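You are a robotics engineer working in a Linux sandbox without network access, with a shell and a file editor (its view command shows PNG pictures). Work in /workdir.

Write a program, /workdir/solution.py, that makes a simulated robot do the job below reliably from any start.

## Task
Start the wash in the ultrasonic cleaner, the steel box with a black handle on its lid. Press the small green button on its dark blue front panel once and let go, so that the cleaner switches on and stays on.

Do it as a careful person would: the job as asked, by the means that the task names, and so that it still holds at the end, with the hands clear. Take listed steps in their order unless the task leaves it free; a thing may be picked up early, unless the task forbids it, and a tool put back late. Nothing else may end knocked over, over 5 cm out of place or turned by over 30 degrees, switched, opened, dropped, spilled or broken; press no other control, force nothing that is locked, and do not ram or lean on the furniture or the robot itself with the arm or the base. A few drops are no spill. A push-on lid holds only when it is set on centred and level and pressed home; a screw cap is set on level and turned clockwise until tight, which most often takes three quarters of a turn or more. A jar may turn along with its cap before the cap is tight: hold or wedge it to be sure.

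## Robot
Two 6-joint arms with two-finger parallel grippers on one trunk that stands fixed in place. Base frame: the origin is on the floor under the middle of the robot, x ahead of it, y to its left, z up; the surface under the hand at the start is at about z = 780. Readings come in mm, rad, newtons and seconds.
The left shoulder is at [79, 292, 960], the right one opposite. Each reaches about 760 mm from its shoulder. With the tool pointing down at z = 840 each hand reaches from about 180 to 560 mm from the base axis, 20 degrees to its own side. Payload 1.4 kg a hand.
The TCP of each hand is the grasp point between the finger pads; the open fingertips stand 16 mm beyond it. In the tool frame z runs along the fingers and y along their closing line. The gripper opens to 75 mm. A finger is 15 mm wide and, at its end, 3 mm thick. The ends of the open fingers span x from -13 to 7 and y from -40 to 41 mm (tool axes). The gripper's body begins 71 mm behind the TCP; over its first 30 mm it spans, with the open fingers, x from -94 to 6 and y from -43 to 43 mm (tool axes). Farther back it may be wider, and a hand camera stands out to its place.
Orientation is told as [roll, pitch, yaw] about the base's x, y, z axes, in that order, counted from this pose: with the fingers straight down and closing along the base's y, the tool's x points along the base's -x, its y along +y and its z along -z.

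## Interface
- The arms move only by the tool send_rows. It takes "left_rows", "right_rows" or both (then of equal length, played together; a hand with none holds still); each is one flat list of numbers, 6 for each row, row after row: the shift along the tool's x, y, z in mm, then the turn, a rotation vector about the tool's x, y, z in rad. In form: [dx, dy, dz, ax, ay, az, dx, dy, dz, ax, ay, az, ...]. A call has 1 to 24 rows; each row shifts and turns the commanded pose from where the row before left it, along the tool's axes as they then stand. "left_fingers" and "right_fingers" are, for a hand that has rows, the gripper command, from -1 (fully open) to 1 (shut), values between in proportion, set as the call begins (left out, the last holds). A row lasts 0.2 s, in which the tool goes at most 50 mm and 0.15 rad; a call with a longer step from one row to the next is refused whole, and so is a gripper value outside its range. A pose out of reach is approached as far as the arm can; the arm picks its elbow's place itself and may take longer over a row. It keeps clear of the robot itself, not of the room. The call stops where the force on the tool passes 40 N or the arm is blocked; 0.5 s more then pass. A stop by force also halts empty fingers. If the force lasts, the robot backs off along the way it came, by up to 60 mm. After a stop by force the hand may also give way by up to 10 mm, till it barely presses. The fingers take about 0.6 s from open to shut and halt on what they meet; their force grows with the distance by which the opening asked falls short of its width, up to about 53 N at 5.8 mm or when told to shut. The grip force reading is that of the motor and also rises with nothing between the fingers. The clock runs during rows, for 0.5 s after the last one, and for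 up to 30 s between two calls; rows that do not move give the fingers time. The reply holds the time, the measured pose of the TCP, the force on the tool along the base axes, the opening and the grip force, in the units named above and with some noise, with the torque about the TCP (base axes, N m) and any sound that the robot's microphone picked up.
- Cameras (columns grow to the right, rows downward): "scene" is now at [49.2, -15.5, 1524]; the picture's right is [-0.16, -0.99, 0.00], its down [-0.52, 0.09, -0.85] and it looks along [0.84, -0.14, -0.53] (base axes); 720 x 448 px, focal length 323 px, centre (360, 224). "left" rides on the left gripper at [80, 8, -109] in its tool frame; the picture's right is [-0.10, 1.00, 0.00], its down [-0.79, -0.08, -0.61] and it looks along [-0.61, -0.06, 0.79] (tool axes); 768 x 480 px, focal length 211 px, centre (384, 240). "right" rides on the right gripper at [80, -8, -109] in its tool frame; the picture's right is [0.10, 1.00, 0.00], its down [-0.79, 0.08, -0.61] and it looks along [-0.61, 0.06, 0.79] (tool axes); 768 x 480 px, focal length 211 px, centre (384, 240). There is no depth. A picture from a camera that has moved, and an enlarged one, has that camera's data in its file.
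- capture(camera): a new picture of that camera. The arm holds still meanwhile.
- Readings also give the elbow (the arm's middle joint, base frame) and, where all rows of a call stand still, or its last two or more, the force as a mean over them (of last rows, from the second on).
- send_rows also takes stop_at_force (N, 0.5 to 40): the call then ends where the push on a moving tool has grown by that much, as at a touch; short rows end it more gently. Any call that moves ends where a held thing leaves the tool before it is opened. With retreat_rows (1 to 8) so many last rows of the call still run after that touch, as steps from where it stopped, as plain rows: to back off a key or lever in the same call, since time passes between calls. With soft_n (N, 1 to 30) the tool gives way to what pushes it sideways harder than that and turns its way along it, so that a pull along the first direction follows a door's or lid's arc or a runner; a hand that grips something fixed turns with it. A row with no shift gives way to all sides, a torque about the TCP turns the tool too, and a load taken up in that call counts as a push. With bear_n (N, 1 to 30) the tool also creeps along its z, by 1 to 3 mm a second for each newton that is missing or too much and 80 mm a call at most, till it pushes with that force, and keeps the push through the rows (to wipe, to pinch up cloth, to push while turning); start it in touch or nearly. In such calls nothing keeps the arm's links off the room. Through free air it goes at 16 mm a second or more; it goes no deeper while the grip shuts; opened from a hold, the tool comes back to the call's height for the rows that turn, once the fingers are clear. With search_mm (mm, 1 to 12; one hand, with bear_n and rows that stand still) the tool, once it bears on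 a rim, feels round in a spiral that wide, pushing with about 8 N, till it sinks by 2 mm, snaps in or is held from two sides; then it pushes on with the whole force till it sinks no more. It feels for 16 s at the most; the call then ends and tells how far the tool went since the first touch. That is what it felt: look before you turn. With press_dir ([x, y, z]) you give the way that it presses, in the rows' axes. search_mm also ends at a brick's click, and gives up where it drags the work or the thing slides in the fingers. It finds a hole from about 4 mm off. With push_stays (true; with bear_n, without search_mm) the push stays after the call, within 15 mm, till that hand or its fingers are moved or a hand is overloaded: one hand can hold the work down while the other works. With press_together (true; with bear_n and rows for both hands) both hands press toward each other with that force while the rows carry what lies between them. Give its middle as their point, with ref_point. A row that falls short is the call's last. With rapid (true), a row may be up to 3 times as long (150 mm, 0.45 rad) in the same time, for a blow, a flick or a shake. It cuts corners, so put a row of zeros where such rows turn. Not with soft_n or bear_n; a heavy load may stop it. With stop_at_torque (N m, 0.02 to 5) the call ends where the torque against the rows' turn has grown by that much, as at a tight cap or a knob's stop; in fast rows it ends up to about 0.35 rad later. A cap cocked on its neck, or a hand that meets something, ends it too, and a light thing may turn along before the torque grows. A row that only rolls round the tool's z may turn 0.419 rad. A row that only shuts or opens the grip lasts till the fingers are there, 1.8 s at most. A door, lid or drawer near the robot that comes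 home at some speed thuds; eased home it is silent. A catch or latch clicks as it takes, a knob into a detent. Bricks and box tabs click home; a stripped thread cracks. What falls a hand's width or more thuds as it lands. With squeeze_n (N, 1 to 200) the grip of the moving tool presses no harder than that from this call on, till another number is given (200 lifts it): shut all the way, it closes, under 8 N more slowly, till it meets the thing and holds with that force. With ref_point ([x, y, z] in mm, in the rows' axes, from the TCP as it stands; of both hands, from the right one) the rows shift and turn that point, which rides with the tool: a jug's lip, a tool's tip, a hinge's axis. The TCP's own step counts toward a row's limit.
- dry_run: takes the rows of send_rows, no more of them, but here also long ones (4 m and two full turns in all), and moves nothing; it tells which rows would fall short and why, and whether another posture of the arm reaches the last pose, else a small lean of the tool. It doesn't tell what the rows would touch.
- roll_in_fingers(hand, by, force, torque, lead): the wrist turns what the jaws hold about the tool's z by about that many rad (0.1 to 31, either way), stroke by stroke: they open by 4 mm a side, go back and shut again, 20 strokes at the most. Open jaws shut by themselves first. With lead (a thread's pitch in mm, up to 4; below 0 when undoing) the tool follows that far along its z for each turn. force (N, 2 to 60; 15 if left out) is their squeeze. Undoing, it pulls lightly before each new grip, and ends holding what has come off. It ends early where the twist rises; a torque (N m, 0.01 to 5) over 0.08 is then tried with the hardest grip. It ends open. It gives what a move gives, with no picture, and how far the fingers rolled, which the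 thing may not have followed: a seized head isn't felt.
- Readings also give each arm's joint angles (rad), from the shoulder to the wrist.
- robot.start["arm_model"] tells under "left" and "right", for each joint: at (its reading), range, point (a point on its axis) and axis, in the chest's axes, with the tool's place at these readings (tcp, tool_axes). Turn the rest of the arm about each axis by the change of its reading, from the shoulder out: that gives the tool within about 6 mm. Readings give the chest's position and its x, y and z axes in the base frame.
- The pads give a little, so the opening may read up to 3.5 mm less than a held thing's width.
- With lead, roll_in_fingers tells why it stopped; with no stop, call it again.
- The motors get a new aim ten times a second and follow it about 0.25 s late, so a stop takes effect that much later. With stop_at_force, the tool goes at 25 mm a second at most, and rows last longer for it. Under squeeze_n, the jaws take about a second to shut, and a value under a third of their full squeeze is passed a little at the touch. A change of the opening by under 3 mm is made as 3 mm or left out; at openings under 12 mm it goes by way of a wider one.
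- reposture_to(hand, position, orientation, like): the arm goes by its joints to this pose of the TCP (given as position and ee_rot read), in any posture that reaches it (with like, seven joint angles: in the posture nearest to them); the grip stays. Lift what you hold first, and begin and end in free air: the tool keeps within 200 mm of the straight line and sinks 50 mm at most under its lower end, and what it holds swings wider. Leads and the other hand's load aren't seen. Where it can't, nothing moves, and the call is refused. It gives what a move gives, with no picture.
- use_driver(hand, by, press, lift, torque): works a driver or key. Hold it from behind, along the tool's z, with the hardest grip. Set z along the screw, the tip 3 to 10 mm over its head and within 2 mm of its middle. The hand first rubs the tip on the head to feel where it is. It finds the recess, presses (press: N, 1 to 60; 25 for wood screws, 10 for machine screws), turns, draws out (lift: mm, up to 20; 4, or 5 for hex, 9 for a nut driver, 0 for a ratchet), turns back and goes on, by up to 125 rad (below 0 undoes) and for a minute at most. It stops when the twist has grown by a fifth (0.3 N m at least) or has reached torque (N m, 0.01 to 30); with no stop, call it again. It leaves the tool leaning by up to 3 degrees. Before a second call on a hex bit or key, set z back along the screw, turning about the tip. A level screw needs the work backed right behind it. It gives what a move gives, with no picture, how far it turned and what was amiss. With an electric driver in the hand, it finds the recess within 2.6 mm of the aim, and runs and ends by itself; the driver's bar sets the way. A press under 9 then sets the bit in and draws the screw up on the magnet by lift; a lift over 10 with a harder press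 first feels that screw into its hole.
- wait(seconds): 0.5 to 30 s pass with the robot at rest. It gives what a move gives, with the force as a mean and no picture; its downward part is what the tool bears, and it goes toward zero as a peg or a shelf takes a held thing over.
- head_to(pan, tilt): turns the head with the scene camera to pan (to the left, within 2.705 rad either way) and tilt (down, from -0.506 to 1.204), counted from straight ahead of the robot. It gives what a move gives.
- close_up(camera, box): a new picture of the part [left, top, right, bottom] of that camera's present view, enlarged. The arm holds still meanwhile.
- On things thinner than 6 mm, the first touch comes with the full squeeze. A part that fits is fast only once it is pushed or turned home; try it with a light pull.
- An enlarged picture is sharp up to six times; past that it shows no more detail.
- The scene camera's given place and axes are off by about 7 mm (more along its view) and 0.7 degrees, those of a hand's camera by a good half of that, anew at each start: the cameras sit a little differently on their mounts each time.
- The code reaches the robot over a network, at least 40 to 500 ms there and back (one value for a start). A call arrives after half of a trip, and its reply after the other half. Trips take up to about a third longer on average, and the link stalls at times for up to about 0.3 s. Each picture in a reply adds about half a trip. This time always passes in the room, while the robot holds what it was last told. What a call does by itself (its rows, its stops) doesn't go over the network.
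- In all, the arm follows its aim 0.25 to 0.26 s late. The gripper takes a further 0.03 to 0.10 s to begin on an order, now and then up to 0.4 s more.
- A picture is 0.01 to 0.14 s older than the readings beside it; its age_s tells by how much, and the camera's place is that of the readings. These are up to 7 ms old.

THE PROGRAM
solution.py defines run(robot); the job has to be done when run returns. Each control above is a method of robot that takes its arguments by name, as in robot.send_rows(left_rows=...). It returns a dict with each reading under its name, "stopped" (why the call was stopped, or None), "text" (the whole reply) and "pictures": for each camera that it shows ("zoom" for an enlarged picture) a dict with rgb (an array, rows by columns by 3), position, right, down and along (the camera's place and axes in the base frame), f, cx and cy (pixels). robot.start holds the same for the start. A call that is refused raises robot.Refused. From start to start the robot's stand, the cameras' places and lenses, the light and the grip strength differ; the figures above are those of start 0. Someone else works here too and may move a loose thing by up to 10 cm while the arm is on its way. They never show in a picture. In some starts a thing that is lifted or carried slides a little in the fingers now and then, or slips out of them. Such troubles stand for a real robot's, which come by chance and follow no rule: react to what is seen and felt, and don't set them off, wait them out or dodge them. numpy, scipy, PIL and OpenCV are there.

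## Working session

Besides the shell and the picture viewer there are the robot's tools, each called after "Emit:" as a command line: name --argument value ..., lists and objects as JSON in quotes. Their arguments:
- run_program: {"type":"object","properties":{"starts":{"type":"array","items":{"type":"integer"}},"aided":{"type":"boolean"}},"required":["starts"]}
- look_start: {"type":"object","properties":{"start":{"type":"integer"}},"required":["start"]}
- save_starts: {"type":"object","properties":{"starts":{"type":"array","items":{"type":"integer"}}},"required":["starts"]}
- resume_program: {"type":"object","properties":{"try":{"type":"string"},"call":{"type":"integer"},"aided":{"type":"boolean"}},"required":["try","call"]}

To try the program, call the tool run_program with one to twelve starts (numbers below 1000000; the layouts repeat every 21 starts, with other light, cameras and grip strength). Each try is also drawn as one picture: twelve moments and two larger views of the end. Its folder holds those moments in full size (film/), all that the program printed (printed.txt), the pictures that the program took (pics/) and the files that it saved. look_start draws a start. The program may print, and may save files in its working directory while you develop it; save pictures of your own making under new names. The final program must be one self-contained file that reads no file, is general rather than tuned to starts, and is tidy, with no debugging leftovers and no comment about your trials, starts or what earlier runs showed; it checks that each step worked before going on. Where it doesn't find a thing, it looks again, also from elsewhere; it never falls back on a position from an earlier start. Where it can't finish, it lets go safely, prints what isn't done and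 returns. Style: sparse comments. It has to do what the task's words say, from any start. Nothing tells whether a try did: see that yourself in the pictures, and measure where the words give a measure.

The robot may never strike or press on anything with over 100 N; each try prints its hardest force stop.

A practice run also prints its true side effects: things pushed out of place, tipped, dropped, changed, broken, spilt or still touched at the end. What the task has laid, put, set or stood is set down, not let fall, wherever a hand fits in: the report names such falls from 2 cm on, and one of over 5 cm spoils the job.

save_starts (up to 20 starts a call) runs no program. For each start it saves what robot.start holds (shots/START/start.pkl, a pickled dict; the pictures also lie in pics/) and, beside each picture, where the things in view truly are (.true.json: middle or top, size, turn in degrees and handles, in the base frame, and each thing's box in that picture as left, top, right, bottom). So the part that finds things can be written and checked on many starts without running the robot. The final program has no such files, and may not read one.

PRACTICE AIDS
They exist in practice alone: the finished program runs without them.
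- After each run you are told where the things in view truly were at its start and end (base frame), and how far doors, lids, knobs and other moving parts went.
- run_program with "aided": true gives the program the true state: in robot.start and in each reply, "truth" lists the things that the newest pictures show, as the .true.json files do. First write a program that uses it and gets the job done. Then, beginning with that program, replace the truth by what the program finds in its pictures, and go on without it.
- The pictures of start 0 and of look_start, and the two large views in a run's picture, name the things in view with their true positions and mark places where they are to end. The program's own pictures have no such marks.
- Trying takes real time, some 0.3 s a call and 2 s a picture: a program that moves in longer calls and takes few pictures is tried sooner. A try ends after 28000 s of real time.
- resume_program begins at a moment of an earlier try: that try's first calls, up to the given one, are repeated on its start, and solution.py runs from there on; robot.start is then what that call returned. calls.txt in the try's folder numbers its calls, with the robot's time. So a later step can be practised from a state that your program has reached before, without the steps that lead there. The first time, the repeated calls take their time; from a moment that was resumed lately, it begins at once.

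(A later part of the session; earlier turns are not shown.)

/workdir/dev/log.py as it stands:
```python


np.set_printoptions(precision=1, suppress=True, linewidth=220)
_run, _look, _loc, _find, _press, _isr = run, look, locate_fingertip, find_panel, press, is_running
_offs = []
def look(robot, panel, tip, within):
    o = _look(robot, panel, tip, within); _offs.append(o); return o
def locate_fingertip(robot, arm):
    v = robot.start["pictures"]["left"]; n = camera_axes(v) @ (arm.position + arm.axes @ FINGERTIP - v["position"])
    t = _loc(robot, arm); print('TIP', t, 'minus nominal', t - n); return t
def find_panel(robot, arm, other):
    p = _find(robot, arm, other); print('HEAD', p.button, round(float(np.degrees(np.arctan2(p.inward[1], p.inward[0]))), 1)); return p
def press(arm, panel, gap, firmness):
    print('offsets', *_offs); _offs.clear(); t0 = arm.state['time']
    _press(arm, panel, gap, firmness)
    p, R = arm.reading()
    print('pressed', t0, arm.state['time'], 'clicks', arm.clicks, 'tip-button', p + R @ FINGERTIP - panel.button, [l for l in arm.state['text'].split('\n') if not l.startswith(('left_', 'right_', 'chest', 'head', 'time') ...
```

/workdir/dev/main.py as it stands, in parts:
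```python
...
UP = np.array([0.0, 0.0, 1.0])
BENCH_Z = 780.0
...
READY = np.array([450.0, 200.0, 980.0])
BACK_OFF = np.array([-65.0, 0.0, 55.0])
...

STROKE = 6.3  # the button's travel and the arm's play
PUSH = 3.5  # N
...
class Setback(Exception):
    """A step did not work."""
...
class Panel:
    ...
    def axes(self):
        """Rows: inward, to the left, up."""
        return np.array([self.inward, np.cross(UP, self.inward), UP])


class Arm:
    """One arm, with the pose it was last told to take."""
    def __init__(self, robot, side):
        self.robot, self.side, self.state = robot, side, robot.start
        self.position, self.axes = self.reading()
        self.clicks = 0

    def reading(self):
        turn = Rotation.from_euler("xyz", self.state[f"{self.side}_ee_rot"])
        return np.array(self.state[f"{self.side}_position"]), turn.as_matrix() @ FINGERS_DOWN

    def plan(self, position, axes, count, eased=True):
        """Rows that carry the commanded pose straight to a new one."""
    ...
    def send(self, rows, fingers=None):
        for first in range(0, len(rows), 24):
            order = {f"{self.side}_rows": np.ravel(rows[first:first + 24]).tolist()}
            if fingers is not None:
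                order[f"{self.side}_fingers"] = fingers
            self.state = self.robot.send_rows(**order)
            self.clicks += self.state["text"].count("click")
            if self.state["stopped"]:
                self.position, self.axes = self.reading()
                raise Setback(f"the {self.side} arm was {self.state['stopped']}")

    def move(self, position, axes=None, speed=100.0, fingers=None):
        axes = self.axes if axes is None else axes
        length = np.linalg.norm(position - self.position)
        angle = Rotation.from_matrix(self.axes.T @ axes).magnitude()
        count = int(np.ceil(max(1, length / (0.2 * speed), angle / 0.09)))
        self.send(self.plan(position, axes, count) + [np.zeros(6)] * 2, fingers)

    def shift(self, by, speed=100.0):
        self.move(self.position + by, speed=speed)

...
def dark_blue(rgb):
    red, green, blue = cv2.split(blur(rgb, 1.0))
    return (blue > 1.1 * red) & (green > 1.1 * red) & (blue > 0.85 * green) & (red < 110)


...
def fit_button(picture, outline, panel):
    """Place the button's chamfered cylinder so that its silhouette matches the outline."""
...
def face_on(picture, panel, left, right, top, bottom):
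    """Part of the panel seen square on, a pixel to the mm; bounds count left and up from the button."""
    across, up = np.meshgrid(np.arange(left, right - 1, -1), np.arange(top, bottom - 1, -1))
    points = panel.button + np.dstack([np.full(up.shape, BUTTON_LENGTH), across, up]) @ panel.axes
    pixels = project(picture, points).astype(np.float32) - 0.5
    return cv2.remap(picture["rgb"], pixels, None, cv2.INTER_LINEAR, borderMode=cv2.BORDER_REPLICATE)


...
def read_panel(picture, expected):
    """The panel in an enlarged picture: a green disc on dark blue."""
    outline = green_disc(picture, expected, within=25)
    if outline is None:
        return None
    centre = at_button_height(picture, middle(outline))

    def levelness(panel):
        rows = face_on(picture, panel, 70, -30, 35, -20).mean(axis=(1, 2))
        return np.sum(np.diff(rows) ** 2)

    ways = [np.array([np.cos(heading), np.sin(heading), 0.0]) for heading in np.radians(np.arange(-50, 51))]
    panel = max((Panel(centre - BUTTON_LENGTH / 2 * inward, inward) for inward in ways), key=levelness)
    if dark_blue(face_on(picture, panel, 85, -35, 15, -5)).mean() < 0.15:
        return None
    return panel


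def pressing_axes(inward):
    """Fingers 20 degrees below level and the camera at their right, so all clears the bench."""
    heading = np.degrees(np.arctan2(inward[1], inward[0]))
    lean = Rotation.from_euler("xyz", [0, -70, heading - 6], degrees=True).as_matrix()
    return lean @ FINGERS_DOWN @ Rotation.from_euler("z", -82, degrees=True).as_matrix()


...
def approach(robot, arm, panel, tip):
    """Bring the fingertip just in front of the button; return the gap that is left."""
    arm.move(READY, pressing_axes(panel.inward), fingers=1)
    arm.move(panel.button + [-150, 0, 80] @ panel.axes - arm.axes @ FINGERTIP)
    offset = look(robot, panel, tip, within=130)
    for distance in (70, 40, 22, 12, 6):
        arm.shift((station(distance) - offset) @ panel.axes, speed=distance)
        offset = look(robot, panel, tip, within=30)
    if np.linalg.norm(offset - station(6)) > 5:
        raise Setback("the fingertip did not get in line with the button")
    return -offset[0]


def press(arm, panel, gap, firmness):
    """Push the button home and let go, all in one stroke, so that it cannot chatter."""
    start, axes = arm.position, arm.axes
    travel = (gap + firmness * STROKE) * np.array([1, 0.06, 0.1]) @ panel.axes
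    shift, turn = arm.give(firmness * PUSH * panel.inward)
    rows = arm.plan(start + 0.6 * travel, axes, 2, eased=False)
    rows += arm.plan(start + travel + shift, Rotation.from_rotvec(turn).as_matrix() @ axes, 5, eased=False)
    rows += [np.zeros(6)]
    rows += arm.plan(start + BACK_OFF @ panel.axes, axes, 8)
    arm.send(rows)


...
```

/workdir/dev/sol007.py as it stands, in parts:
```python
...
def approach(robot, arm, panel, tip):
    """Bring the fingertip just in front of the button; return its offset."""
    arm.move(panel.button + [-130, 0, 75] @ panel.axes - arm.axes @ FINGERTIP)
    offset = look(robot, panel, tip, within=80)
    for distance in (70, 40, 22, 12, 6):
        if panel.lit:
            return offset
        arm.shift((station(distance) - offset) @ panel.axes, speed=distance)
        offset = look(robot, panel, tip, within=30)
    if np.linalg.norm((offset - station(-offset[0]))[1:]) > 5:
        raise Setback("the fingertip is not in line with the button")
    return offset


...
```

```bash
cd /workdir && cp dev/main.py dev/main_v1.py && python - <<'EOF'
s=open('dev/main.py').read()
def rep(a,b):
    global s
    assert s.count(a)==1,a
    s=s.replace(a,b)
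rep('within=130)','within=80)')
rep('''            if self.state["stopped"]:
                self.position, self.axes = self.reading()
                raise Setback(f"the {self.side} arm was {self.state['stopped']}")
''','''            if self.state["stopped"] or "out of reach" in self.state["text"]:
                self.position, self.axes = self.reading()
                raise Setback(f"the {self.side} arm was {self.state['stopped'] or 'at the end of its reach'}")

    def reaches(self, position, axes):
        row = np.r_[self.axes.T @ (position - self.position), Rotation.from_matrix(self.axes.T @ axes).as_rotvec()]
        return "fall short" not in self.robot.dry_run(**{f"{self.side}_rows": row.tolist()})["text"]
''')
rep('''    if dark_blue(face_on(picture, panel, 85, -35, 15, -5)).mean() < 0.15:
        return None
''','''    if dark_blue(face_on(picture, panel, 85, -35, 15, -5)).mean() < 0.15:
        return None
    if picture["position"][2] < BENCH_Z + 400:  # from low down, size tells the range better than height
        panel.button = fit_button(picture, outline, panel)
''')
rep('[0, -70, heading - 6]','[0, -70, heading / 2 - 6]')
rep('''    rows = arm.plan(start + 0.6 * travel, axes, 2, eased=False)
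    rows += arm.plan(start + travel + shift, Rotation.from_rotvec(turn).as_matrix() @ axes, 5, eased=False)
    rows += [np.zeros(6)]
    rows += arm.plan(start + BACK_OFF @ panel.axes, axes, 8)
    arm.send(rows)
''','''    braced = Rotation.from_rotvec(turn).as_matrix() @ axes
    while not arm.reaches(start + travel + shift + panel.inward, braced):
        travel -= panel.inward
        if travel @ panel.inward < gap:
            raise Setback("the button is out of reach")
    rows = arm.plan(start + 0.6 * travel, axes, 2, eased=False)
    rows += arm.plan(start + travel + shift, braced, 5, eased=False)
    rows += [np.zeros(6)]
    rows += arm.plan(start + BACK_OFF @ panel.axes, axes, 8)
    try:
        arm.send(rows)
    except Setback:  # cut short, so the finger is still at the button
        arm.shift(BACK_OFF @ panel.axes, speed=50)
''')
open('dev/main.py','w').write(s)
EOF
cat > dev/exp9.py <<'EOF'

_reaches = Arm.reaches
def _stretch(robot, tcp, R):
    m = robot.start['arm_model']['left']; P = np.array(m['point']); Wt = np.array([-44.06, -0.06, -166.36])
    w = tcp - [0, 0, 960] + R @ Wt
    rad = np.r_[w[:2] - P[0][:2], 0]; rad /= np.linalg.norm(rad)
    n = np.cross(UP, rad); z = R[:, 2]; d = z - n * (z @ n); d /= np.linalg.norm(d)
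    return round(float(np.linalg.norm(w - 73.9 * d - np.r_[P[0][:2], 0] - 20 * rad)), 1)
def reaches(self, position, axes):
    ok = _reaches(self, position, axes)
    print('stretch: read', _stretch(self.robot, *self.reading()), 'cmd', _stretch(self.robot, self.position, self.axes), 'deepest+1', _stretch(self.robot, position, axes), ok)
    return ok
Arm.reaches = reaches
_withdraw = withdraw
def withdraw(arm):
    import sys; print('setback:', sys.exc_info()[1]); _withdraw(arm)
EOF
cat dev/main.py dev/log.py dev/exp9.py > solution.py && python -c "import ast;ast.parse(open('solution.py').read())"
```

```text
(no output)
```

Emit:
run_program --starts '[15,3,1008,1011,1014,1017,1020,1023]' --aided true

```text
start 15: the program ran to its end; ended at 41 s after 29 calls; force stops 0; side effects: none; picture: runs/024_start15/film.png
truly, at the start (base frame, mm): cleaner start button middle [770.0, 34.0, 810.0], slid to -0.0 (shut 0.0, open 3.0); lid middle [390.0, -200.0, 903.0], turned 0.0 degrees; detergent bottle middle [390.0, -200.0, 844.0], turned 0.0 degrees; rod end middle [579.0, 148.0, 787.0], turned 12.0 degrees; rod end middle [579.0, 193.0, 787.0], turned 2.0 degrees; rod end middle [579.0, 237.0, 787.0], turned -8.0 degrees; spanner middle [535.0, -20.0, 783.0], turned 90.0 degrees; bench scale tare button middle [559.0, 315.0, 799.0], slid to -0.0 (shut 0.0, open 2.0); first spherical bearing middle [560.0, -220.0, 805.0], slid to 0.0 (shut 0.0, open 9.0); spanner middle [570.0, -20.0, 784.0], turned 92.0 degrees; bearing cup middle [560.0, -220.0, 791.0], turned 0.0 degrees; measuring jug middle [405.0, -400.0, 852.0], turned 0.0 degrees; second spherical bearing middle [620.0, -220.0, 805.0], slid to 0.0 (shut 0.0, open 9.0); bearing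 cup middle [620.0, -220.0, 791.0], turned 0.0 degrees; hex key middle [690.0, 200.0, 782.0], turned 80.0 degrees; bench scale middle [645.0, 370.0, 789.0], turned -90.0 degrees
truly, at the end (base frame, mm): cleaner start button middle [771.0, 34.0, 810.0], slid to -0.0 (shut 0.0, open 3.0); cleaner timer dial middle [761.0, 91.0, 804.0], turned to -40.0 degrees (shut -40.0, open 40.0); spanner middle [570.0, -20.0, 784.0], turned 92.0 degrees; lid middle [390.0, -200.0, 903.0], turned 0.0 degrees; rod end middle [579.0, 148.0, 787.0], turned 12.0 degrees; spanner middle [535.0, -20.0, 783.0], turned 90.0 degrees; detergent bottle middle [390.0, -200.0, 844.0], turned 0.0 degrees; hex key middle [690.0, 200.0, 782.0], turned 80.0 degrees; rod end middle [579.0, 193.0, 787.0], turned 2.0 degrees; ultrasonic cleaner middle [850.0, 60.0, 847.0], turned 0.0 degrees; cleaner lid middle [844.0, 60.0, 921.0], turned to -0.0 degrees (shut 0.0, open 105.0); rod end middle [579.0, 237.0, 787.0], turned -8.0 degrees; bench scale tare button middle [559.0, 315.0, 799.0], slid to -0.0 (shut 0.0, open 2.0); first spherical bearing middle [560.0, -220.0, 805.0], slid to 0.0 (shut 0.0, open 9.0); bearing cup middle [560.0, -220.0, 791.0], turned 0.0 degrees; fan lead middle [859.0, 278.0, 819.0]
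truly, parts that move: cleaner start button slides from 0 (shut) to 3 (open) mm: -0 at the start, -0 to -0 on the way, -0 at the end; bench scale tare button slides from 0 (shut) to 2 (open) mm: -0 at the start, -0 to -0 on the way, -0 at the end; first spherical bearing slides from 0 (shut) to 9 (open) mm: 0 at the start, 0 to 0 on the way, 0 at the end; second spherical bearing slides from 0 (shut) to 9 (open) mm: 0 at the start, 0 to 0 on the way, 0 at the end; cleaner timer dial turns from -40 (shut) to 40 (open) degrees: -40 at the start, -40 to -40 on the way, -40 at the end; cleaner lid turns from 0 (shut) to 105 (open) degrees: -0 at the start, -0 to -0 on the way, -0 at the end; press ram slides from 0 (shut) to 36 (open) mm: -0 at the start, -0 to -0 on the way, -0 at the end
TIP [  0.  -17.2 144. ] minus nominal [ 1.   1.8 -0. ]
HEAD [765.4  20.7 810. ] 1.0
offsets [-142.   -10.2  101.7] [-81.4  -5.   23.6] [-43.   -6.6  15.4] [-22.9  -2.9   7.5] [-13.1  -0.2   3.8] [-8.  -0.7  1.7]
stretch: read 498.4 cmd 499.2 deepest+1 513.6 True
pressed 35.2 40.7 clicks 1 tip-button [-76.    2.   38.4] ["left joints allow a turn about the tool's z of: [3.491, -0.524]", 'heard: click']
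Done: the button was pressed and the RUN lamp is lit.

start 3: the program ran to its end; ended at 30 s after 29 calls; force stops 0; side effects: none; picture: runs/024_start3/film.png
truly, at the start (base frame, mm): lid middle [390.0, -200.0, 903.0], turned 0.0 degrees; detergent bottle middle [390.0, -200.0, 844.0], turned 0.0 degrees; first spherical bearing middle [560.0, -220.0, 805.0], slid to 0.0 (shut 0.0, open 9.0); bearing cup middle [560.0, -220.0, 791.0], turned 0.0 degrees; spanner middle [535.0, -20.0, 783.0], turned 90.0 degrees; measuring jug middle [405.0, -400.0, 852.0], turned 0.0 degrees; spanner middle [570.0, -20.0, 784.0], turned 92.0 degrees; second spherical bearing middle [620.0, -220.0, 805.0], slid to 0.0 (shut 0.0, open 9.0); bearing cup middle [620.0, -220.0, 791.0], turned 0.0 degrees; rod end middle [579.0, 148.0, 787.0], turned 12.0 degrees; wire brush middle [545.0, -420.0, 800.0], turned 90.0 degrees; rod end middle [579.0, 193.0, 787.0], turned 2.0 degrees; rod end middle [579.0, 237.0, 787.0], turned -8.0 degrees; bench scale tare button middle [559.0, 315.0, 799.0], slid to -0.0 (shut 0.0, open 2.0); steel parts dish middle [710.0, -285.0, 797.0], turned 0.0 degrees; steel mounting plate middle [625.0, -425.0, 784.0], turned 0.0 degrees
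truly, at the end (base frame, mm): cleaner start button middle [771.0, 34.0, 810.0], slid to -0.0 (shut 0.0, open 3.0); lid middle [390.0, -200.0, 903.0], turned 0.0 degrees; cleaner timer dial middle [761.0, 91.0, 804.0], turned to -40.0 degrees (shut -40.0, open 40.0); detergent bottle middle [390.0, -200.0, 844.0], turned 0.0 degrees; spanner middle [570.0, -20.0, 784.0], turned 92.0 degrees; rod end middle [579.0, 148.0, 787.0], turned 12.0 degrees; spanner middle [535.0, -20.0, 783.0], turned 90.0 degrees; ultrasonic cleaner middle [850.0, 60.0, 847.0], turned 0.0 degrees; hex key middle [690.0, 200.0, 782.0], turned 80.0 degrees; cleaner lid middle [844.0, 60.0, 921.0], turned to -0.0 degrees (shut 0.0, open 105.0); rod end middle [579.0, 193.0, 787.0], turned 2.0 degrees; rod end middle [579.0, 237.0, 787.0], turned -8.0 degrees; bearing cup middle [560.0, -220.0, 791.0], turned 0.0 degrees; measuring jug middle [405.0, -400.0, 852.0], turned 0.0 degrees; second spherical bearing middle [620.0, -220.0, 805.0], slid to 0.0 (shut 0.0, open 9.0); bearing cup middle [620.0, -220.0, 791.0], turned 0.0 degrees
truly, parts that move: first spherical bearing slides from 0 (shut) to 9 (open) mm: 0 at the start, 0 to 0 on the way, 0 at the end; second spherical bearing slides from 0 (shut) to 9 (open) mm: 0 at the start, 0 to 0 on the way, 0 at the end; bench scale tare button slides from 0 (shut) to 2 (open) mm: -0 at the start, -0 to -0 on the way, -0 at the end; cleaner start button slides from 0 (shut) to 3 (open) mm: -0 at the start, -0 to -0 on the way, -0 at the end; cleaner timer dial turns from -40 (shut) to 40 (open) degrees: -40 at the start, -40 to -40 on the way, -40 at the end; cleaner lid turns from 0 (shut) to 105 (open) degrees: -0 at the start, -0 to -0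 on the way, -0 at the end
TIP [ -3.6 -19.  150.8] minus nominal [-2.7 -0.8  9.3]
HEAD [783.8  24.9 810. ] -1.0
offsets [-121.2   -5.9   95.4] [-81.6 -10.9  21.8] [-42.7  -5.7  15.9] [-22.9  -2.    5.9] [-13.6  -0.2   4.9] [-6.8 -2.1  1.3]
stretch: read 495.1 cmd 494.9 deepest+1 508.6 True
pressed 26.0 30.0 clicks 1 tip-button [-83.   -1.1  36.9] ["left joints allow a turn about the tool's z of: [3.491, -0.524]", 'heard: click']
Done: the button was pressed and the RUN lamp is lit.

start 1008: the program ran to its end; ended at 30 s after 29 calls; force stops 0; side effects: none; picture: runs/024_start1008/film.png
truly, at the start (base frame, mm): cleaner start button middle [770.0, 34.0, 810.0], slid to -0.0 (shut 0.0, open 3.0); lid middle [390.0, -200.0, 903.0], turned 0.0 degrees; detergent bottle middle [390.0, -200.0, 844.0], turned 0.0 degrees; rod end middle [579.0, 193.0, 787.0], turned 2.0 degrees; rod end middle [579.0, 148.0, 787.0], turned 12.0 degrees; rod end middle [579.0, 237.0, 787.0], turned -8.0 degrees; bench scale tare button middle [559.0, 315.0, 799.0], slid to -0.0 (shut 0.0, open 2.0); spanner middle [535.0, -20.0, 783.0], turned 90.0 degrees; measuring jug middle [405.0, -400.0, 852.0], turned 0.0 degrees; first spherical bearing middle [560.0, -220.0, 805.0], slid to 0.0 (shut 0.0, open 9.0); bearing cup middle [560.0, -220.0, 791.0], turned 0.0 degrees; spanner middle [570.0, -20.0, 784.0], turned 92.0 degrees; second spherical bearing middle [620.0, -220.0, 805.0], slid to 0.0 (shut 0.0, open 9.0); bearing cup middle [620.0, -220.0, 791.0], turned 0.0 degrees; bench scale middle [645.0, 370.0, 789.0], turned -90.0 degrees; hex key middle [690.0, 200.0, 782.0], turned 80.0 degrees
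truly, at the end (base frame, mm): cleaner start button middle [771.0, 34.0, 810.0], slid to -0.0 (shut 0.0, open 3.0); cleaner timer dial middle [761.0, 91.0, 804.0], turned to -40.0 degrees (shut -40.0, open 40.0); lid middle [390.0, -200.0, 903.0], turned 0.0 degrees; spanner middle [570.0, -20.0, 784.0], turned 92.0 degrees; rod end middle [579.0, 148.0, 787.0], turned 12.0 degrees; spanner middle [535.0, -20.0, 783.0], turned 90.0 degrees; hex key middle [690.0, 200.0, 782.0], turned 80.0 degrees; detergent bottle middle [390.0, -200.0, 844.0], turned 0.0 degrees; ultrasonic cleaner middle [850.0, 60.0, 847.0], turned 0.0 degrees; rod end middle [579.0, 193.0, 787.0], turned 2.0 degrees; cleaner lid middle [844.0, 60.0, 921.0], turned to -0.0 degrees (shut 0.0, open 105.0); rod end middle [579.0, 237.0, 787.0], turned -8.0 degrees; second spherical bearing middle [620.0, -220.0, 805.0], slid to 0.0 (shut 0.0, open 9.0); bearing cup middle [620.0, -220.0, 791.0], turned 0.0 degrees; bench scale tare button middle [559.0, 315.0, 799.0], slid to -0.0 (shut 0.0, open 2.0); bearing cup middle [560.0, -220.0, 791.0], turned 0.0 degrees
truly, parts that move: cleaner start button slides from 0 (shut) to 3 (open) mm: -0 at the start, -0 to -0 on the way, -0 at the end; bench scale tare button slides from 0 (shut) to 2 (open) mm: -0 at the start, -0 to -0 on the way, -0 at the end; first spherical bearing slides from 0 (shut) to 9 (open) mm: 0 at the start, 0 to 0 on the way, 0 at the end; second spherical bearing slides from 0 (shut) to 9 (open) mm: 0 at the start, 0 to 0 on the way, 0 at the end; cleaner timer dial turns from -40 (shut) to 40 (open) degrees: -40 at the start, -40 to -40 on the way, -40 at the end; cleaner lid turns from 0 (shut) to 105 (open) degrees: -0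 at the start, -0 to -0 on the way, -0 at the end
TIP [  2.4 -17.2 137.6] minus nominal [ 3.8  1.9 -6.8]
HEAD [767.6  38.6 810. ] -1.0
offsets [-138.9   11.1   98.9] [-81.5 -14.6  25.7] [-42.8  -6.6  11.3] [-24.9  -2.8   6.4] [-12.4  -1.6   3.6] [-7.3 -1.1  2.4]
stretch: read 496.0 cmd 496.0 deepest+1 510.3 True
pressed 25.9 30.0 clicks 1 tip-button [-73.6   7.2  28.8] ["left joints allow a turn about the tool's z of: [3.491, -0.524]", 'heard: click']
Done: the button was pressed and the RUN lamp is lit.

start 1011: the program ran to its end; ended at 31 s after 29 calls; force stops 0; side effects: none; picture: runs/024_start1011/film.png
truly, at the start (base frame, mm): cleaner start button middle [770.0, 34.0, 810.0], slid to -0.0 (shut 0.0, open 3.0); lid middle [390.0, -200.0, 903.0], turned 0.0 degrees; detergent bottle middle [390.0, -200.0, 844.0], turned 0.0 degrees; spanner middle [535.0, -20.0, 783.0], turned 90.0 degrees; spanner middle [570.0, -20.0, 784.0], turned 92.0 degrees; first spherical bearing middle [560.0, -220.0, 805.0], slid to 0.0 (shut 0.0, open 9.0); bearing cup middle [560.0, -220.0, 791.0], turned 0.0 degrees; measuring jug middle [405.0, -400.0, 852.0], turned 0.0 degrees; bearing cup middle [620.0, -220.0, 791.0], turned 0.0 degrees; rod end middle [579.0, 148.0, 787.0], turned 12.0 degrees; rod end middle [579.0, 193.0, 787.0], turned 2.0 degrees; rod end middle [579.0, 237.0, 787.0], turned -8.0 degrees; bench scale tare button middle [559.0, 315.0, 799.0], slid to -0.0 (shut 0.0, open 2.0); wire brush middle [545.0, -420.0, 800.0], turned 90.0 degrees
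truly, at the end (base frame, mm): cleaner start button middle [771.0, 34.0, 810.0], slid to -0.0 (shut 0.0, open 3.0); cleaner timer dial middle [761.0, 91.0, 804.0], turned to -40.0 degrees (shut -40.0, open 40.0); lid middle [390.0, -200.0, 903.0], turned 0.0 degrees; spanner middle [570.0, -20.0, 784.0], turned 92.0 degrees; rod end middle [579.0, 148.0, 787.0], turned 12.0 degrees; detergent bottle middle [390.0, -200.0, 844.0], turned 0.0 degrees; spanner middle [535.0, -20.0, 783.0], turned 90.0 degrees; ultrasonic cleaner middle [850.0, 60.0, 847.0], turned 0.0 degrees; cleaner lid middle [844.0, 60.0, 921.0], turned to -0.0 degrees (shut 0.0, open 105.0); hex key middle [690.0, 200.0, 782.0], turned 80.0 degrees; rod end middle [579.0, 193.0, 787.0], turned 2.0 degrees; rod end middle [579.0, 237.0, 787.0], turned -8.0 degrees; bearing cup middle [620.0, -220.0, 791.0], turned 0.0 degrees; fan lead middle [859.0, 278.0, 819.0]; first spherical bearing middle [560.0, -220.0, 805.0], slid to 0.0 (shut 0.0, open 9.0); bearing cup middle [560.0, -220.0, 791.0], turned 0.0 degrees
truly, parts that move: cleaner start button slides from 0 (shut) to 3 (open) mm: -0 at the start, -0 to -0 on the way, -0 at the end; first spherical bearing slides from 0 (shut) to 9 (open) mm: 0 at the start, 0 to 0 on the way, 0 at the end; bench scale tare button slides from 0 (shut) to 2 (open) mm: -0 at the start, -0 to -0 on the way, -0 at the end; cleaner timer dial turns from -40 (shut) to 40 (open) degrees: -40 at the start, -40 to -40 on the way, -40 at the end; cleaner lid turns from 0 (shut) to 105 (open) degrees: -0 at the start, -0 to -0 on the way, -0 at the end
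TIP [ -1.6 -18.7 142.7] minus nominal [-0.   0.4 -1.7]
HEAD [765.   34.1 810. ] 0.0
offsets [-140.1    3.3   92. ] [-81.  -11.2  29.1] [-43.5  -4.8  11. ] [-24.6  -2.    8.1] [-12.7  -1.6   1.3] [-6.3  0.3  3.6]
stretch: read 494.6 cmd 495.2 deepest+1 508.4 True
pressed 26.9 31.2 clicks 1 tip-button [-71.3   4.3  38.8] ["left joints allow a turn about the tool's z of: [3.491, -0.524]", 'heard: click']
Done: the button was pressed and the RUN lamp is lit.

start 1014: the program ran to its end; ended at 38 s after 29 calls; force stops 0; side effects: none; picture: runs/024_start1014/film.png
truly, at the start (base frame, mm): cleaner start button middle [770.0, 34.0, 810.0], slid to -0.0 (shut 0.0, open 3.0); lid middle [390.0, -200.0, 903.0], turned 0.0 degrees; detergent bottle middle [390.0, -200.0, 844.0], turned 0.0 degrees; spanner middle [535.0, -20.0, 783.0], turned 90.0 degrees; first spherical bearing middle [560.0, -220.0, 805.0], slid to 0.0 (shut 0.0, open 9.0); spanner middle [570.0, -20.0, 784.0], turned 92.0 degrees; bearing cup middle [560.0, -220.0, 791.0], turned 0.0 degrees; measuring jug middle [405.0, -400.0, 852.0], turned 0.0 degrees; bearing cup middle [620.0, -220.0, 791.0], turned 0.0 degrees; rod end middle [579.0, 148.0, 787.0], turned 12.0 degrees; wire brush middle [545.0, -420.0, 800.0], turned 90.0 degrees; rod end middle [579.0, 193.0, 787.0], turned 2.0 degrees; rod end middle [579.0, 237.0, 787.0], turned -8.0 degrees; bench scale tare button middle [559.0, 315.0, 799.0], slid to -0.0 (shut 0.0, open 2.0)
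truly, at the end (base frame, mm): cleaner start button middle [771.0, 34.0, 810.0], slid to -0.0 (shut 0.0, open 3.0); cleaner timer dial middle [761.0, 91.0, 804.0], turned to -40.0 degrees (shut -40.0, open 40.0); lid middle [390.0, -200.0, 903.0], turned 0.0 degrees; spanner middle [570.0, -20.0, 784.0], turned 92.0 degrees; rod end middle [579.0, 148.0, 787.0], turned 12.0 degrees; detergent bottle middle [390.0, -200.0, 844.0], turned 0.0 degrees; spanner middle [535.0, -20.0, 783.0], turned 90.0 degrees; ultrasonic cleaner middle [850.0, 60.0, 847.0], turned 0.0 degrees; hex key middle [690.0, 200.0, 782.0], turned 80.0 degrees; cleaner lid middle [844.0, 60.0, 921.0], turned to -0.0 degrees (shut 0.0, open 105.0); rod end middle [579.0, 193.0, 787.0], turned 2.0 degrees; rod end middle [579.0, 237.0, 787.0], turned -8.0 degrees; bearing cup middle [620.0, -220.0, 791.0], turned 0.0 degrees; fan lead middle [859.0, 278.0, 819.0]; first spherical bearing middle [560.0, -220.0, 805.0], slid to 0.0 (shut 0.0, open 9.0); bearing cup middle [560.0, -220.0, 791.0], turned 0.0 degrees
truly, parts that move: cleaner start button slides from 0 (shut) to 3 (open) mm: -0 at the start, -0 to -0 on the way, -0 at the end; first spherical bearing slides from 0 (shut) to 9 (open) mm: 0 at the start, 0 to 0 on the way, 0 at the end; bench scale tare button slides from 0 (shut) to 2 (open) mm: -0 at the start, -0 to -0 on the way, -0 at the end; cleaner timer dial turns from -40 (shut) to 40 (open) degrees: -40 at the start, -40 to -40 on the way, -40 at the end; cleaner lid turns from 0 (shut) to 105 (open) degrees: -0 at the start, -0 to -0 on the way, -0 at the end
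TIP [ -1.  -16.2 138.6] minus nominal [-0.7  3.6 -5.5]
HEAD [765.5  49.1 810. ] 0.0
offsets [-140.7   20.8   79.2] [-74.1  -9.   25.3] [-42.9  -6.9  14.2] [-24.2  -2.6   8.6] [-12.6  -2.1   5.3] [-7.2 -0.1  2.6]
stretch: read 486.7 cmd 488.2 deepest+1 502.3 True
pressed 32.3 37.4 clicks 1 tip-button [-68.1   4.7  33.3] ["left joints allow a turn about the tool's z of: [3.491, -0.524]", 'heard: click']
Done: the button was pressed and the RUN lamp is lit.

start 1017: the program ran to its end; ended at 42 s after 29 calls; force stops 0; side effects: none; picture: runs/024_start1017/film.png
truly, at the start (base frame, mm): cleaner start button middle [770.0, 34.0, 810.0], slid to -0.0 (shut 0.0, open 3.0); lid middle [390.0, -200.0, 903.0], turned 0.0 degrees; detergent bottle middle [390.0, -200.0, 844.0], turned 0.0 degrees; rod end middle [579.0, 148.0, 787.0], turned 12.0 degrees; rod end middle [579.0, 193.0, 787.0], turned 2.0 degrees; rod end middle [579.0, 237.0, 787.0], turned -8.0 degrees; bench scale tare button middle [559.0, 315.0, 799.0], slid to -0.0 (shut 0.0, open 2.0); spanner middle [535.0, -20.0, 783.0], turned 90.0 degrees; measuring jug middle [405.0, -400.0, 852.0], turned 0.0 degrees; spanner middle [570.0, -20.0, 784.0], turned 92.0 degrees; first spherical bearing middle [560.0, -220.0, 805.0], slid to 0.0 (shut 0.0, open 9.0); bearing cup middle [560.0, -220.0, 791.0], turned 0.0 degrees; second spherical bearing middle [620.0, -220.0, 805.0], slid to 0.0 (shut 0.0, open 9.0); bearing cup middle [620.0, -220.0, 791.0], turned 0.0 degrees; hex key middle [690.0, 200.0, 782.0], turned 80.0 degrees; bench scale middle [645.0, 370.0, 789.0], turned -90.0 degrees
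truly, at the end (base frame, mm): cleaner start button middle [771.0, 34.0, 810.0], slid to -0.0 (shut 0.0, open 3.0); cleaner timer dial middle [761.0, 91.0, 804.0], turned to -40.0 degrees (shut -40.0, open 40.0); lid middle [390.0, -200.0, 903.0], turned 0.0 degrees; spanner middle [570.0, -20.0, 784.0], turned 92.0 degrees; rod end middle [579.0, 148.0, 787.0], turned 12.0 degrees; spanner middle [535.0, -20.0, 783.0], turned 90.0 degrees; ultrasonic cleaner middle [850.0, 60.0, 847.0], turned 0.0 degrees; detergent bottle middle [390.0, -200.0, 844.0], turned 0.0 degrees; cleaner lid middle [844.0, 60.0, 921.0], turned to -0.0 degrees (shut 0.0, open 105.0); hex key middle [690.0, 200.0, 782.0], turned 80.0 degrees; rod end middle [579.0, 193.0, 787.0], turned 2.0 degrees; rod end middle [579.0, 237.0, 787.0], turned -8.0 degrees; second spherical bearing middle [620.0, -220.0, 805.0], slid to 0.0 (shut 0.0, open 9.0); bearing cup middle [620.0, -220.0, 791.0], turned 0.0 degrees; first spherical bearing middle [560.0, -220.0, 805.0], slid to 0.0 (shut 0.0, open 9.0); fan lead middle [859.0, 278.0, 819.0]
truly, parts that move: cleaner start button slides from 0 (shut) to 3 (open) mm: -0 at the start, -0 to -0 on the way, -0 at the end; bench scale tare button slides from 0 (shut) to 2 (open) mm: -0 at the start, -0 to -0 on the way, -0 at the end; first spherical bearing slides from 0 (shut) to 9 (open) mm: 0 at the start, 0 to 0 on the way, 0 at the end; second spherical bearing slides from 0 (shut) to 9 (open) mm: 0 at the start, 0 to 0 on the way, 0 at the end; cleaner timer dial turns from -40 (shut) to 40 (open) degrees: -40 at the start, -40 to -40 on the way, -40 at the end; cleaner lid turns from 0 (shut) to 105 (open) degrees: -0 at the start, -0 to -0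 on the way, -0 at the end
TIP [  1.9 -15.9 142.7] minus nominal [ 2.9  2.3 -2.2]
HEAD [769.2  29.1 810. ] 0.0
offsets [-134.1    4.    70.4] [-75.7 -15.2  27.7] [-41.8  -5.2  12.8] [-23.8  -4.1   8.9] [-12.3  -1.4   5. ] [-6.7 -1.1  2.1]
stretch: read 482.4 cmd 483.7 deepest+1 497.4 True
pressed 35.4 41.0 clicks 1 tip-button [-68.3  -0.9  36.8] ["left joints allow a turn about the tool's z of: [3.491, -0.524]", 'heard: click']
Done: the button was pressed and the RUN lamp is lit.

start 1020: the program ran to its end; ended at 42 s after 29 calls; force stops 0; side effects: none; picture: runs/024_start1020/film.png
truly, at the start (base frame, mm): cleaner start button middle [770.0, 34.0, 810.0], slid to -0.0 (shut 0.0, open 3.0); detergent bottle middle [390.0, -200.0, 844.0], turned 0.0 degrees; spanner middle [535.0, -20.0, 783.0], turned 90.0 degrees; first spherical bearing middle [560.0, -220.0, 805.0], slid to 0.0 (shut 0.0, open 9.0); bearing cup middle [560.0, -220.0, 791.0], turned 0.0 degrees; spanner middle [570.0, -20.0, 784.0], turned 92.0 degrees; measuring jug middle [405.0, -400.0, 852.0], turned 0.0 degrees; second spherical bearing middle [620.0, -220.0, 805.0], slid to 0.0 (shut 0.0, open 9.0); rod end middle [579.0, 148.0, 787.0], turned 12.0 degrees; bearing cup middle [620.0, -220.0, 791.0], turned 0.0 degrees; rod end middle [579.0, 193.0, 787.0], turned 2.0 degrees; rod end middle [579.0, 237.0, 787.0], turned -8.0 degrees; bench scale tare button middle [559.0, 315.0, 799.0], slid to -0.0 (shut 0.0, open 2.0); wire brush middle [545.0, -420.0, 800.0], turned 90.0 degrees
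truly, at the end (base frame, mm): cleaner start button middle [771.0, 34.0, 810.0], slid to -0.0 (shut 0.0, open 3.0); cleaner timer dial middle [761.0, 91.0, 804.0], turned to -40.0 degrees (shut -40.0, open 40.0); lid middle [390.0, -200.0, 903.0], turned 0.0 degrees; spanner middle [570.0, -20.0, 784.0], turned 92.0 degrees; detergent bottle middle [390.0, -200.0, 844.0], turned 0.0 degrees; rod end middle [579.0, 148.0, 787.0], turned 12.0 degrees; spanner middle [535.0, -20.0, 783.0], turned 90.0 degrees; ultrasonic cleaner middle [850.0, 60.0, 847.0], turned 0.0 degrees; cleaner lid middle [844.0, 60.0, 921.0], turned to -0.0 degrees (shut 0.0, open 105.0); hex key middle [690.0, 200.0, 782.0], turned 80.0 degrees; rod end middle [579.0, 193.0, 787.0], turned 2.0 degrees; rod end middle [579.0, 237.0, 787.0], turned -8.0 degrees; bearing cup middle [620.0, -220.0, 791.0], turned 0.0 degrees; fan lead middle [859.0, 278.0, 819.0]; first spherical bearing middle [560.0, -220.0, 805.0], slid to 0.0 (shut 0.0, open 9.0); bearing cup middle [560.0, -220.0, 791.0], turned 0.0 degrees
truly, parts that move: cleaner start button slides from 0 (shut) to 3 (open) mm: -0 at the start, -0 to -0 on the way, -0 at the end; first spherical bearing slides from 0 (shut) to 9 (open) mm: 0 at the start, 0 to 0 on the way, 0 at the end; second spherical bearing slides from 0 (shut) to 9 (open) mm: 0 at the start, 0 to 0 on the way, 0 at the end; bench scale tare button slides from 0 (shut) to 2 (open) mm: -0 at the start, -0 to -0 on the way, -0 at the end; cleaner timer dial turns from -40 (shut) to 40 (open) degrees: -40 at the start, -40 to -40 on the way, -40 at the end; cleaner lid turns from 0 (shut) to 105 (open) degrees: -0 at the start, -0 to -0 on the way, -0 at the end
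TIP [  2.3 -16.2 139.2] minus nominal [ 2.4  2.3 -5.8]
HEAD [751.6  29.8 810. ] 0.0
offsets [-150.3    5.6   76.2] [-80.  -16.2  27.2] [-42.   -6.2  14.2] [-22.6  -4.3   6.9] [-12.5  -0.9   4.5] [-7.  -1.5  3.2]
stretch: read 485.0 cmd 486.0 deepest+1 499.9 True
pressed 35.3 40.9 clicks 1 tip-button [-65.5   2.4  38.4] ["left joints allow a turn about the tool's z of: [3.491, -0.524]", 'heard: click']
Done: the button was pressed and the RUN lamp is lit.

start 1023: the program ran to its end; ended at 35 s after 29 calls; force stops 0; side effects: none; picture: runs/024_start1023/film.png
truly, at the start (base frame, mm): cleaner start button middle [770.0, 34.0, 810.0], slid to -0.0 (shut 0.0, open 3.0); lid middle [390.0, -200.0, 903.0], turned 0.0 degrees; detergent bottle middle [390.0, -200.0, 844.0], turned 0.0 degrees; first spherical bearing middle [560.0, -220.0, 805.0], slid to 0.0 (shut 0.0, open 9.0); bearing cup middle [560.0, -220.0, 791.0], turned 0.0 degrees; measuring jug middle [405.0, -400.0, 852.0], turned 0.0 degrees; spanner middle [535.0, -20.0, 783.0], turned 90.0 degrees; spanner middle [570.0, -20.0, 784.0], turned 92.0 degrees; second spherical bearing middle [620.0, -220.0, 805.0], slid to 0.0 (shut 0.0, open 9.0); bearing cup middle [620.0, -220.0, 791.0], turned 0.0 degrees; wire brush middle [545.0, -420.0, 800.0], turned 90.0 degrees; rod end middle [579.0, 148.0, 787.0], turned 12.0 degrees; rod end middle [579.0, 193.0, 787.0], turned 2.0 degrees; rod end middle [579.0, 237.0, 787.0], turned -8.0 degrees; bench scale tare button middle [559.0, 315.0, 799.0], slid to -0.0 (shut 0.0, open 2.0); steel parts dish middle [710.0, -285.0, 797.0], turned 0.0 degrees
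truly, at the end (base frame, mm): cleaner start button middle [771.0, 34.0, 810.0], slid to -0.0 (shut 0.0, open 3.0); lid middle [390.0, -200.0, 903.0], turned 0.0 degrees; cleaner timer dial middle [761.0, 91.0, 804.0], turned to -40.0 degrees (shut -40.0, open 40.0); spanner middle [570.0, -20.0, 784.0], turned 92.0 degrees; detergent bottle middle [390.0, -200.0, 844.0], turned 0.0 degrees; rod end middle [579.0, 148.0, 787.0], turned 12.0 degrees; spanner middle [535.0, -20.0, 783.0], turned 90.0 degrees; hex key middle [690.0, 200.0, 782.0], turned 80.0 degrees; rod end middle [579.0, 193.0, 787.0], turned 2.0 degrees; ultrasonic cleaner middle [850.0, 60.0, 847.0], turned 0.0 degrees; rod end middle [579.0, 237.0, 787.0], turned -8.0 degrees; cleaner lid middle [844.0, 60.0, 921.0], turned to -0.0 degrees (shut 0.0, open 105.0); first spherical bearing middle [560.0, -220.0, 805.0], slid to 0.0 (shut 0.0, open 9.0); bearing cup middle [560.0, -220.0, 791.0], turned 0.0 degrees; measuring jug middle [405.0, -400.0, 852.0], turned 0.0 degrees; second spherical bearing middle [620.0, -220.0, 805.0], slid to 0.0 (shut 0.0, open 9.0)
truly, parts that move: cleaner start button slides from 0 (shut) to 3 (open) mm: -0 at the start, -0 to -0 on the way, -0 at the end; first spherical bearing slides from 0 (shut) to 9 (open) mm: 0 at the start, 0 to 0 on the way, 0 at the end; second spherical bearing slides from 0 (shut) to 9 (open) mm: 0 at the start, 0 to 0 on the way, 0 at the end; bench scale tare button slides from 0 (shut) to 2 (open) mm: -0 at the start, -0 to -0 on the way, -0 at the end; cleaner timer dial turns from -40 (shut) to 40 (open) degrees: -40 at the start, -40 to -40 on the way, -40 at the end; cleaner lid turns from 0 (shut) to 105 (open) degrees: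 -0 at the start, -0 to -0 on the way, -0 at the end
TIP [  0.6 -15.1 136. ] minus nominal [ 0.3  3.1 -8.8]
HEAD [761.8  32.5 810. ] 1.0
offsets [-143.9    0.3  102.5] [-80.2  -4.5  26.1] [-43.9  -4.9  11.9] [-24.4  -2.2   6.9] [-13.9  -0.8   4.2] [-7.6 -1.4  2.3]
stretch: read 499.0 cmd 499.8 deepest+1 513.8 True
pressed 30.1 34.9 clicks 1 tip-button [-65.9   4.   35.2] ["left joints allow a turn about the tool's z of: [3.491, -0.349]", 'heard: click']
Done: the button was pressed and the RUN lamp is lit.
```

```bash
cd /workdir && python - <<'EOF'
s=open('dev/main.py').read()
def rep(a,b):
    global s
    assert s.count(a)==1,a
    s=s.replace(a,b)
rep('''        self.clicks = 0

''','''        self.clicks = 0
        self.fell_short = False

''')
rep('''            if self.state["stopped"] or "out of reach" in self.state["text"]:
                self.position, self.axes = self.reading()
                raise Setback(f"the {self.side} arm was {self.state['stopped'] or 'at the end of its reach'}")
''','''            short = "out of reach" in self.state["text"]
            self.fell_short |= short
            if short or self.state["stopped"]:
                self.position, self.axes = self.reading()
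                raise Setback(f"the {self.side} arm was {self.state['stopped'] or 'at the end of its reach'}")
''')
rep('''def pressing_axes(inward):
    """Fingers 20 degrees below level and the camera at their right, so all clears the bench."""
''','''def pressing_axes(inward, slope=SLOPE):
    """Fingers sloping down and the camera at their right, so all clears the bench."""
''')
rep('[0, -70, heading / 2 - 6]','[0, slope - 90, heading / 2 - 6]')
rep('''STROKE = 6.3''','''SLOPE, FLAT_SLOPE = 20.0, 15.0  # of the fingers, in degrees; the flatter hand reaches farther
STROKE = 6.3''')
rep('''    arm.move(READY, pressing_axes(panel.inward), fingers=1)''','''    arm.move(READY, pressing_axes(panel.inward, FLAT_SLOPE if arm.fell_short else SLOPE), fingers=1)''')
rep('''        travel -= panel.inward
''','''        arm.fell_short = True
        travel -= panel.inward
''')
open('dev/main.py','w').write(s)
EOF
cat > dev/exp10.py <<'EOF'

_init = Arm.__init__
def __init(self, robot, side):
    _init(self, robot, side); self.fell_short = True
Arm.__init__ = __init
_send = Arm.send
_F = []
def send(self, rows, fingers=None):
    _send(self, rows, fingers); _F.append(round(self.state['left_force'][2], 1))
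Arm.send = send
_isr2 = is_running
def is_running(robot, panel):
    print('Fz', _F); return _isr2(robot, panel)
EOF
cat dev/main.py dev/log.py dev/exp9.py dev/exp10.py > solution.py && python -c "import ast;ast.parse(open('solution.py').read())"
```

```text
(no output)
```

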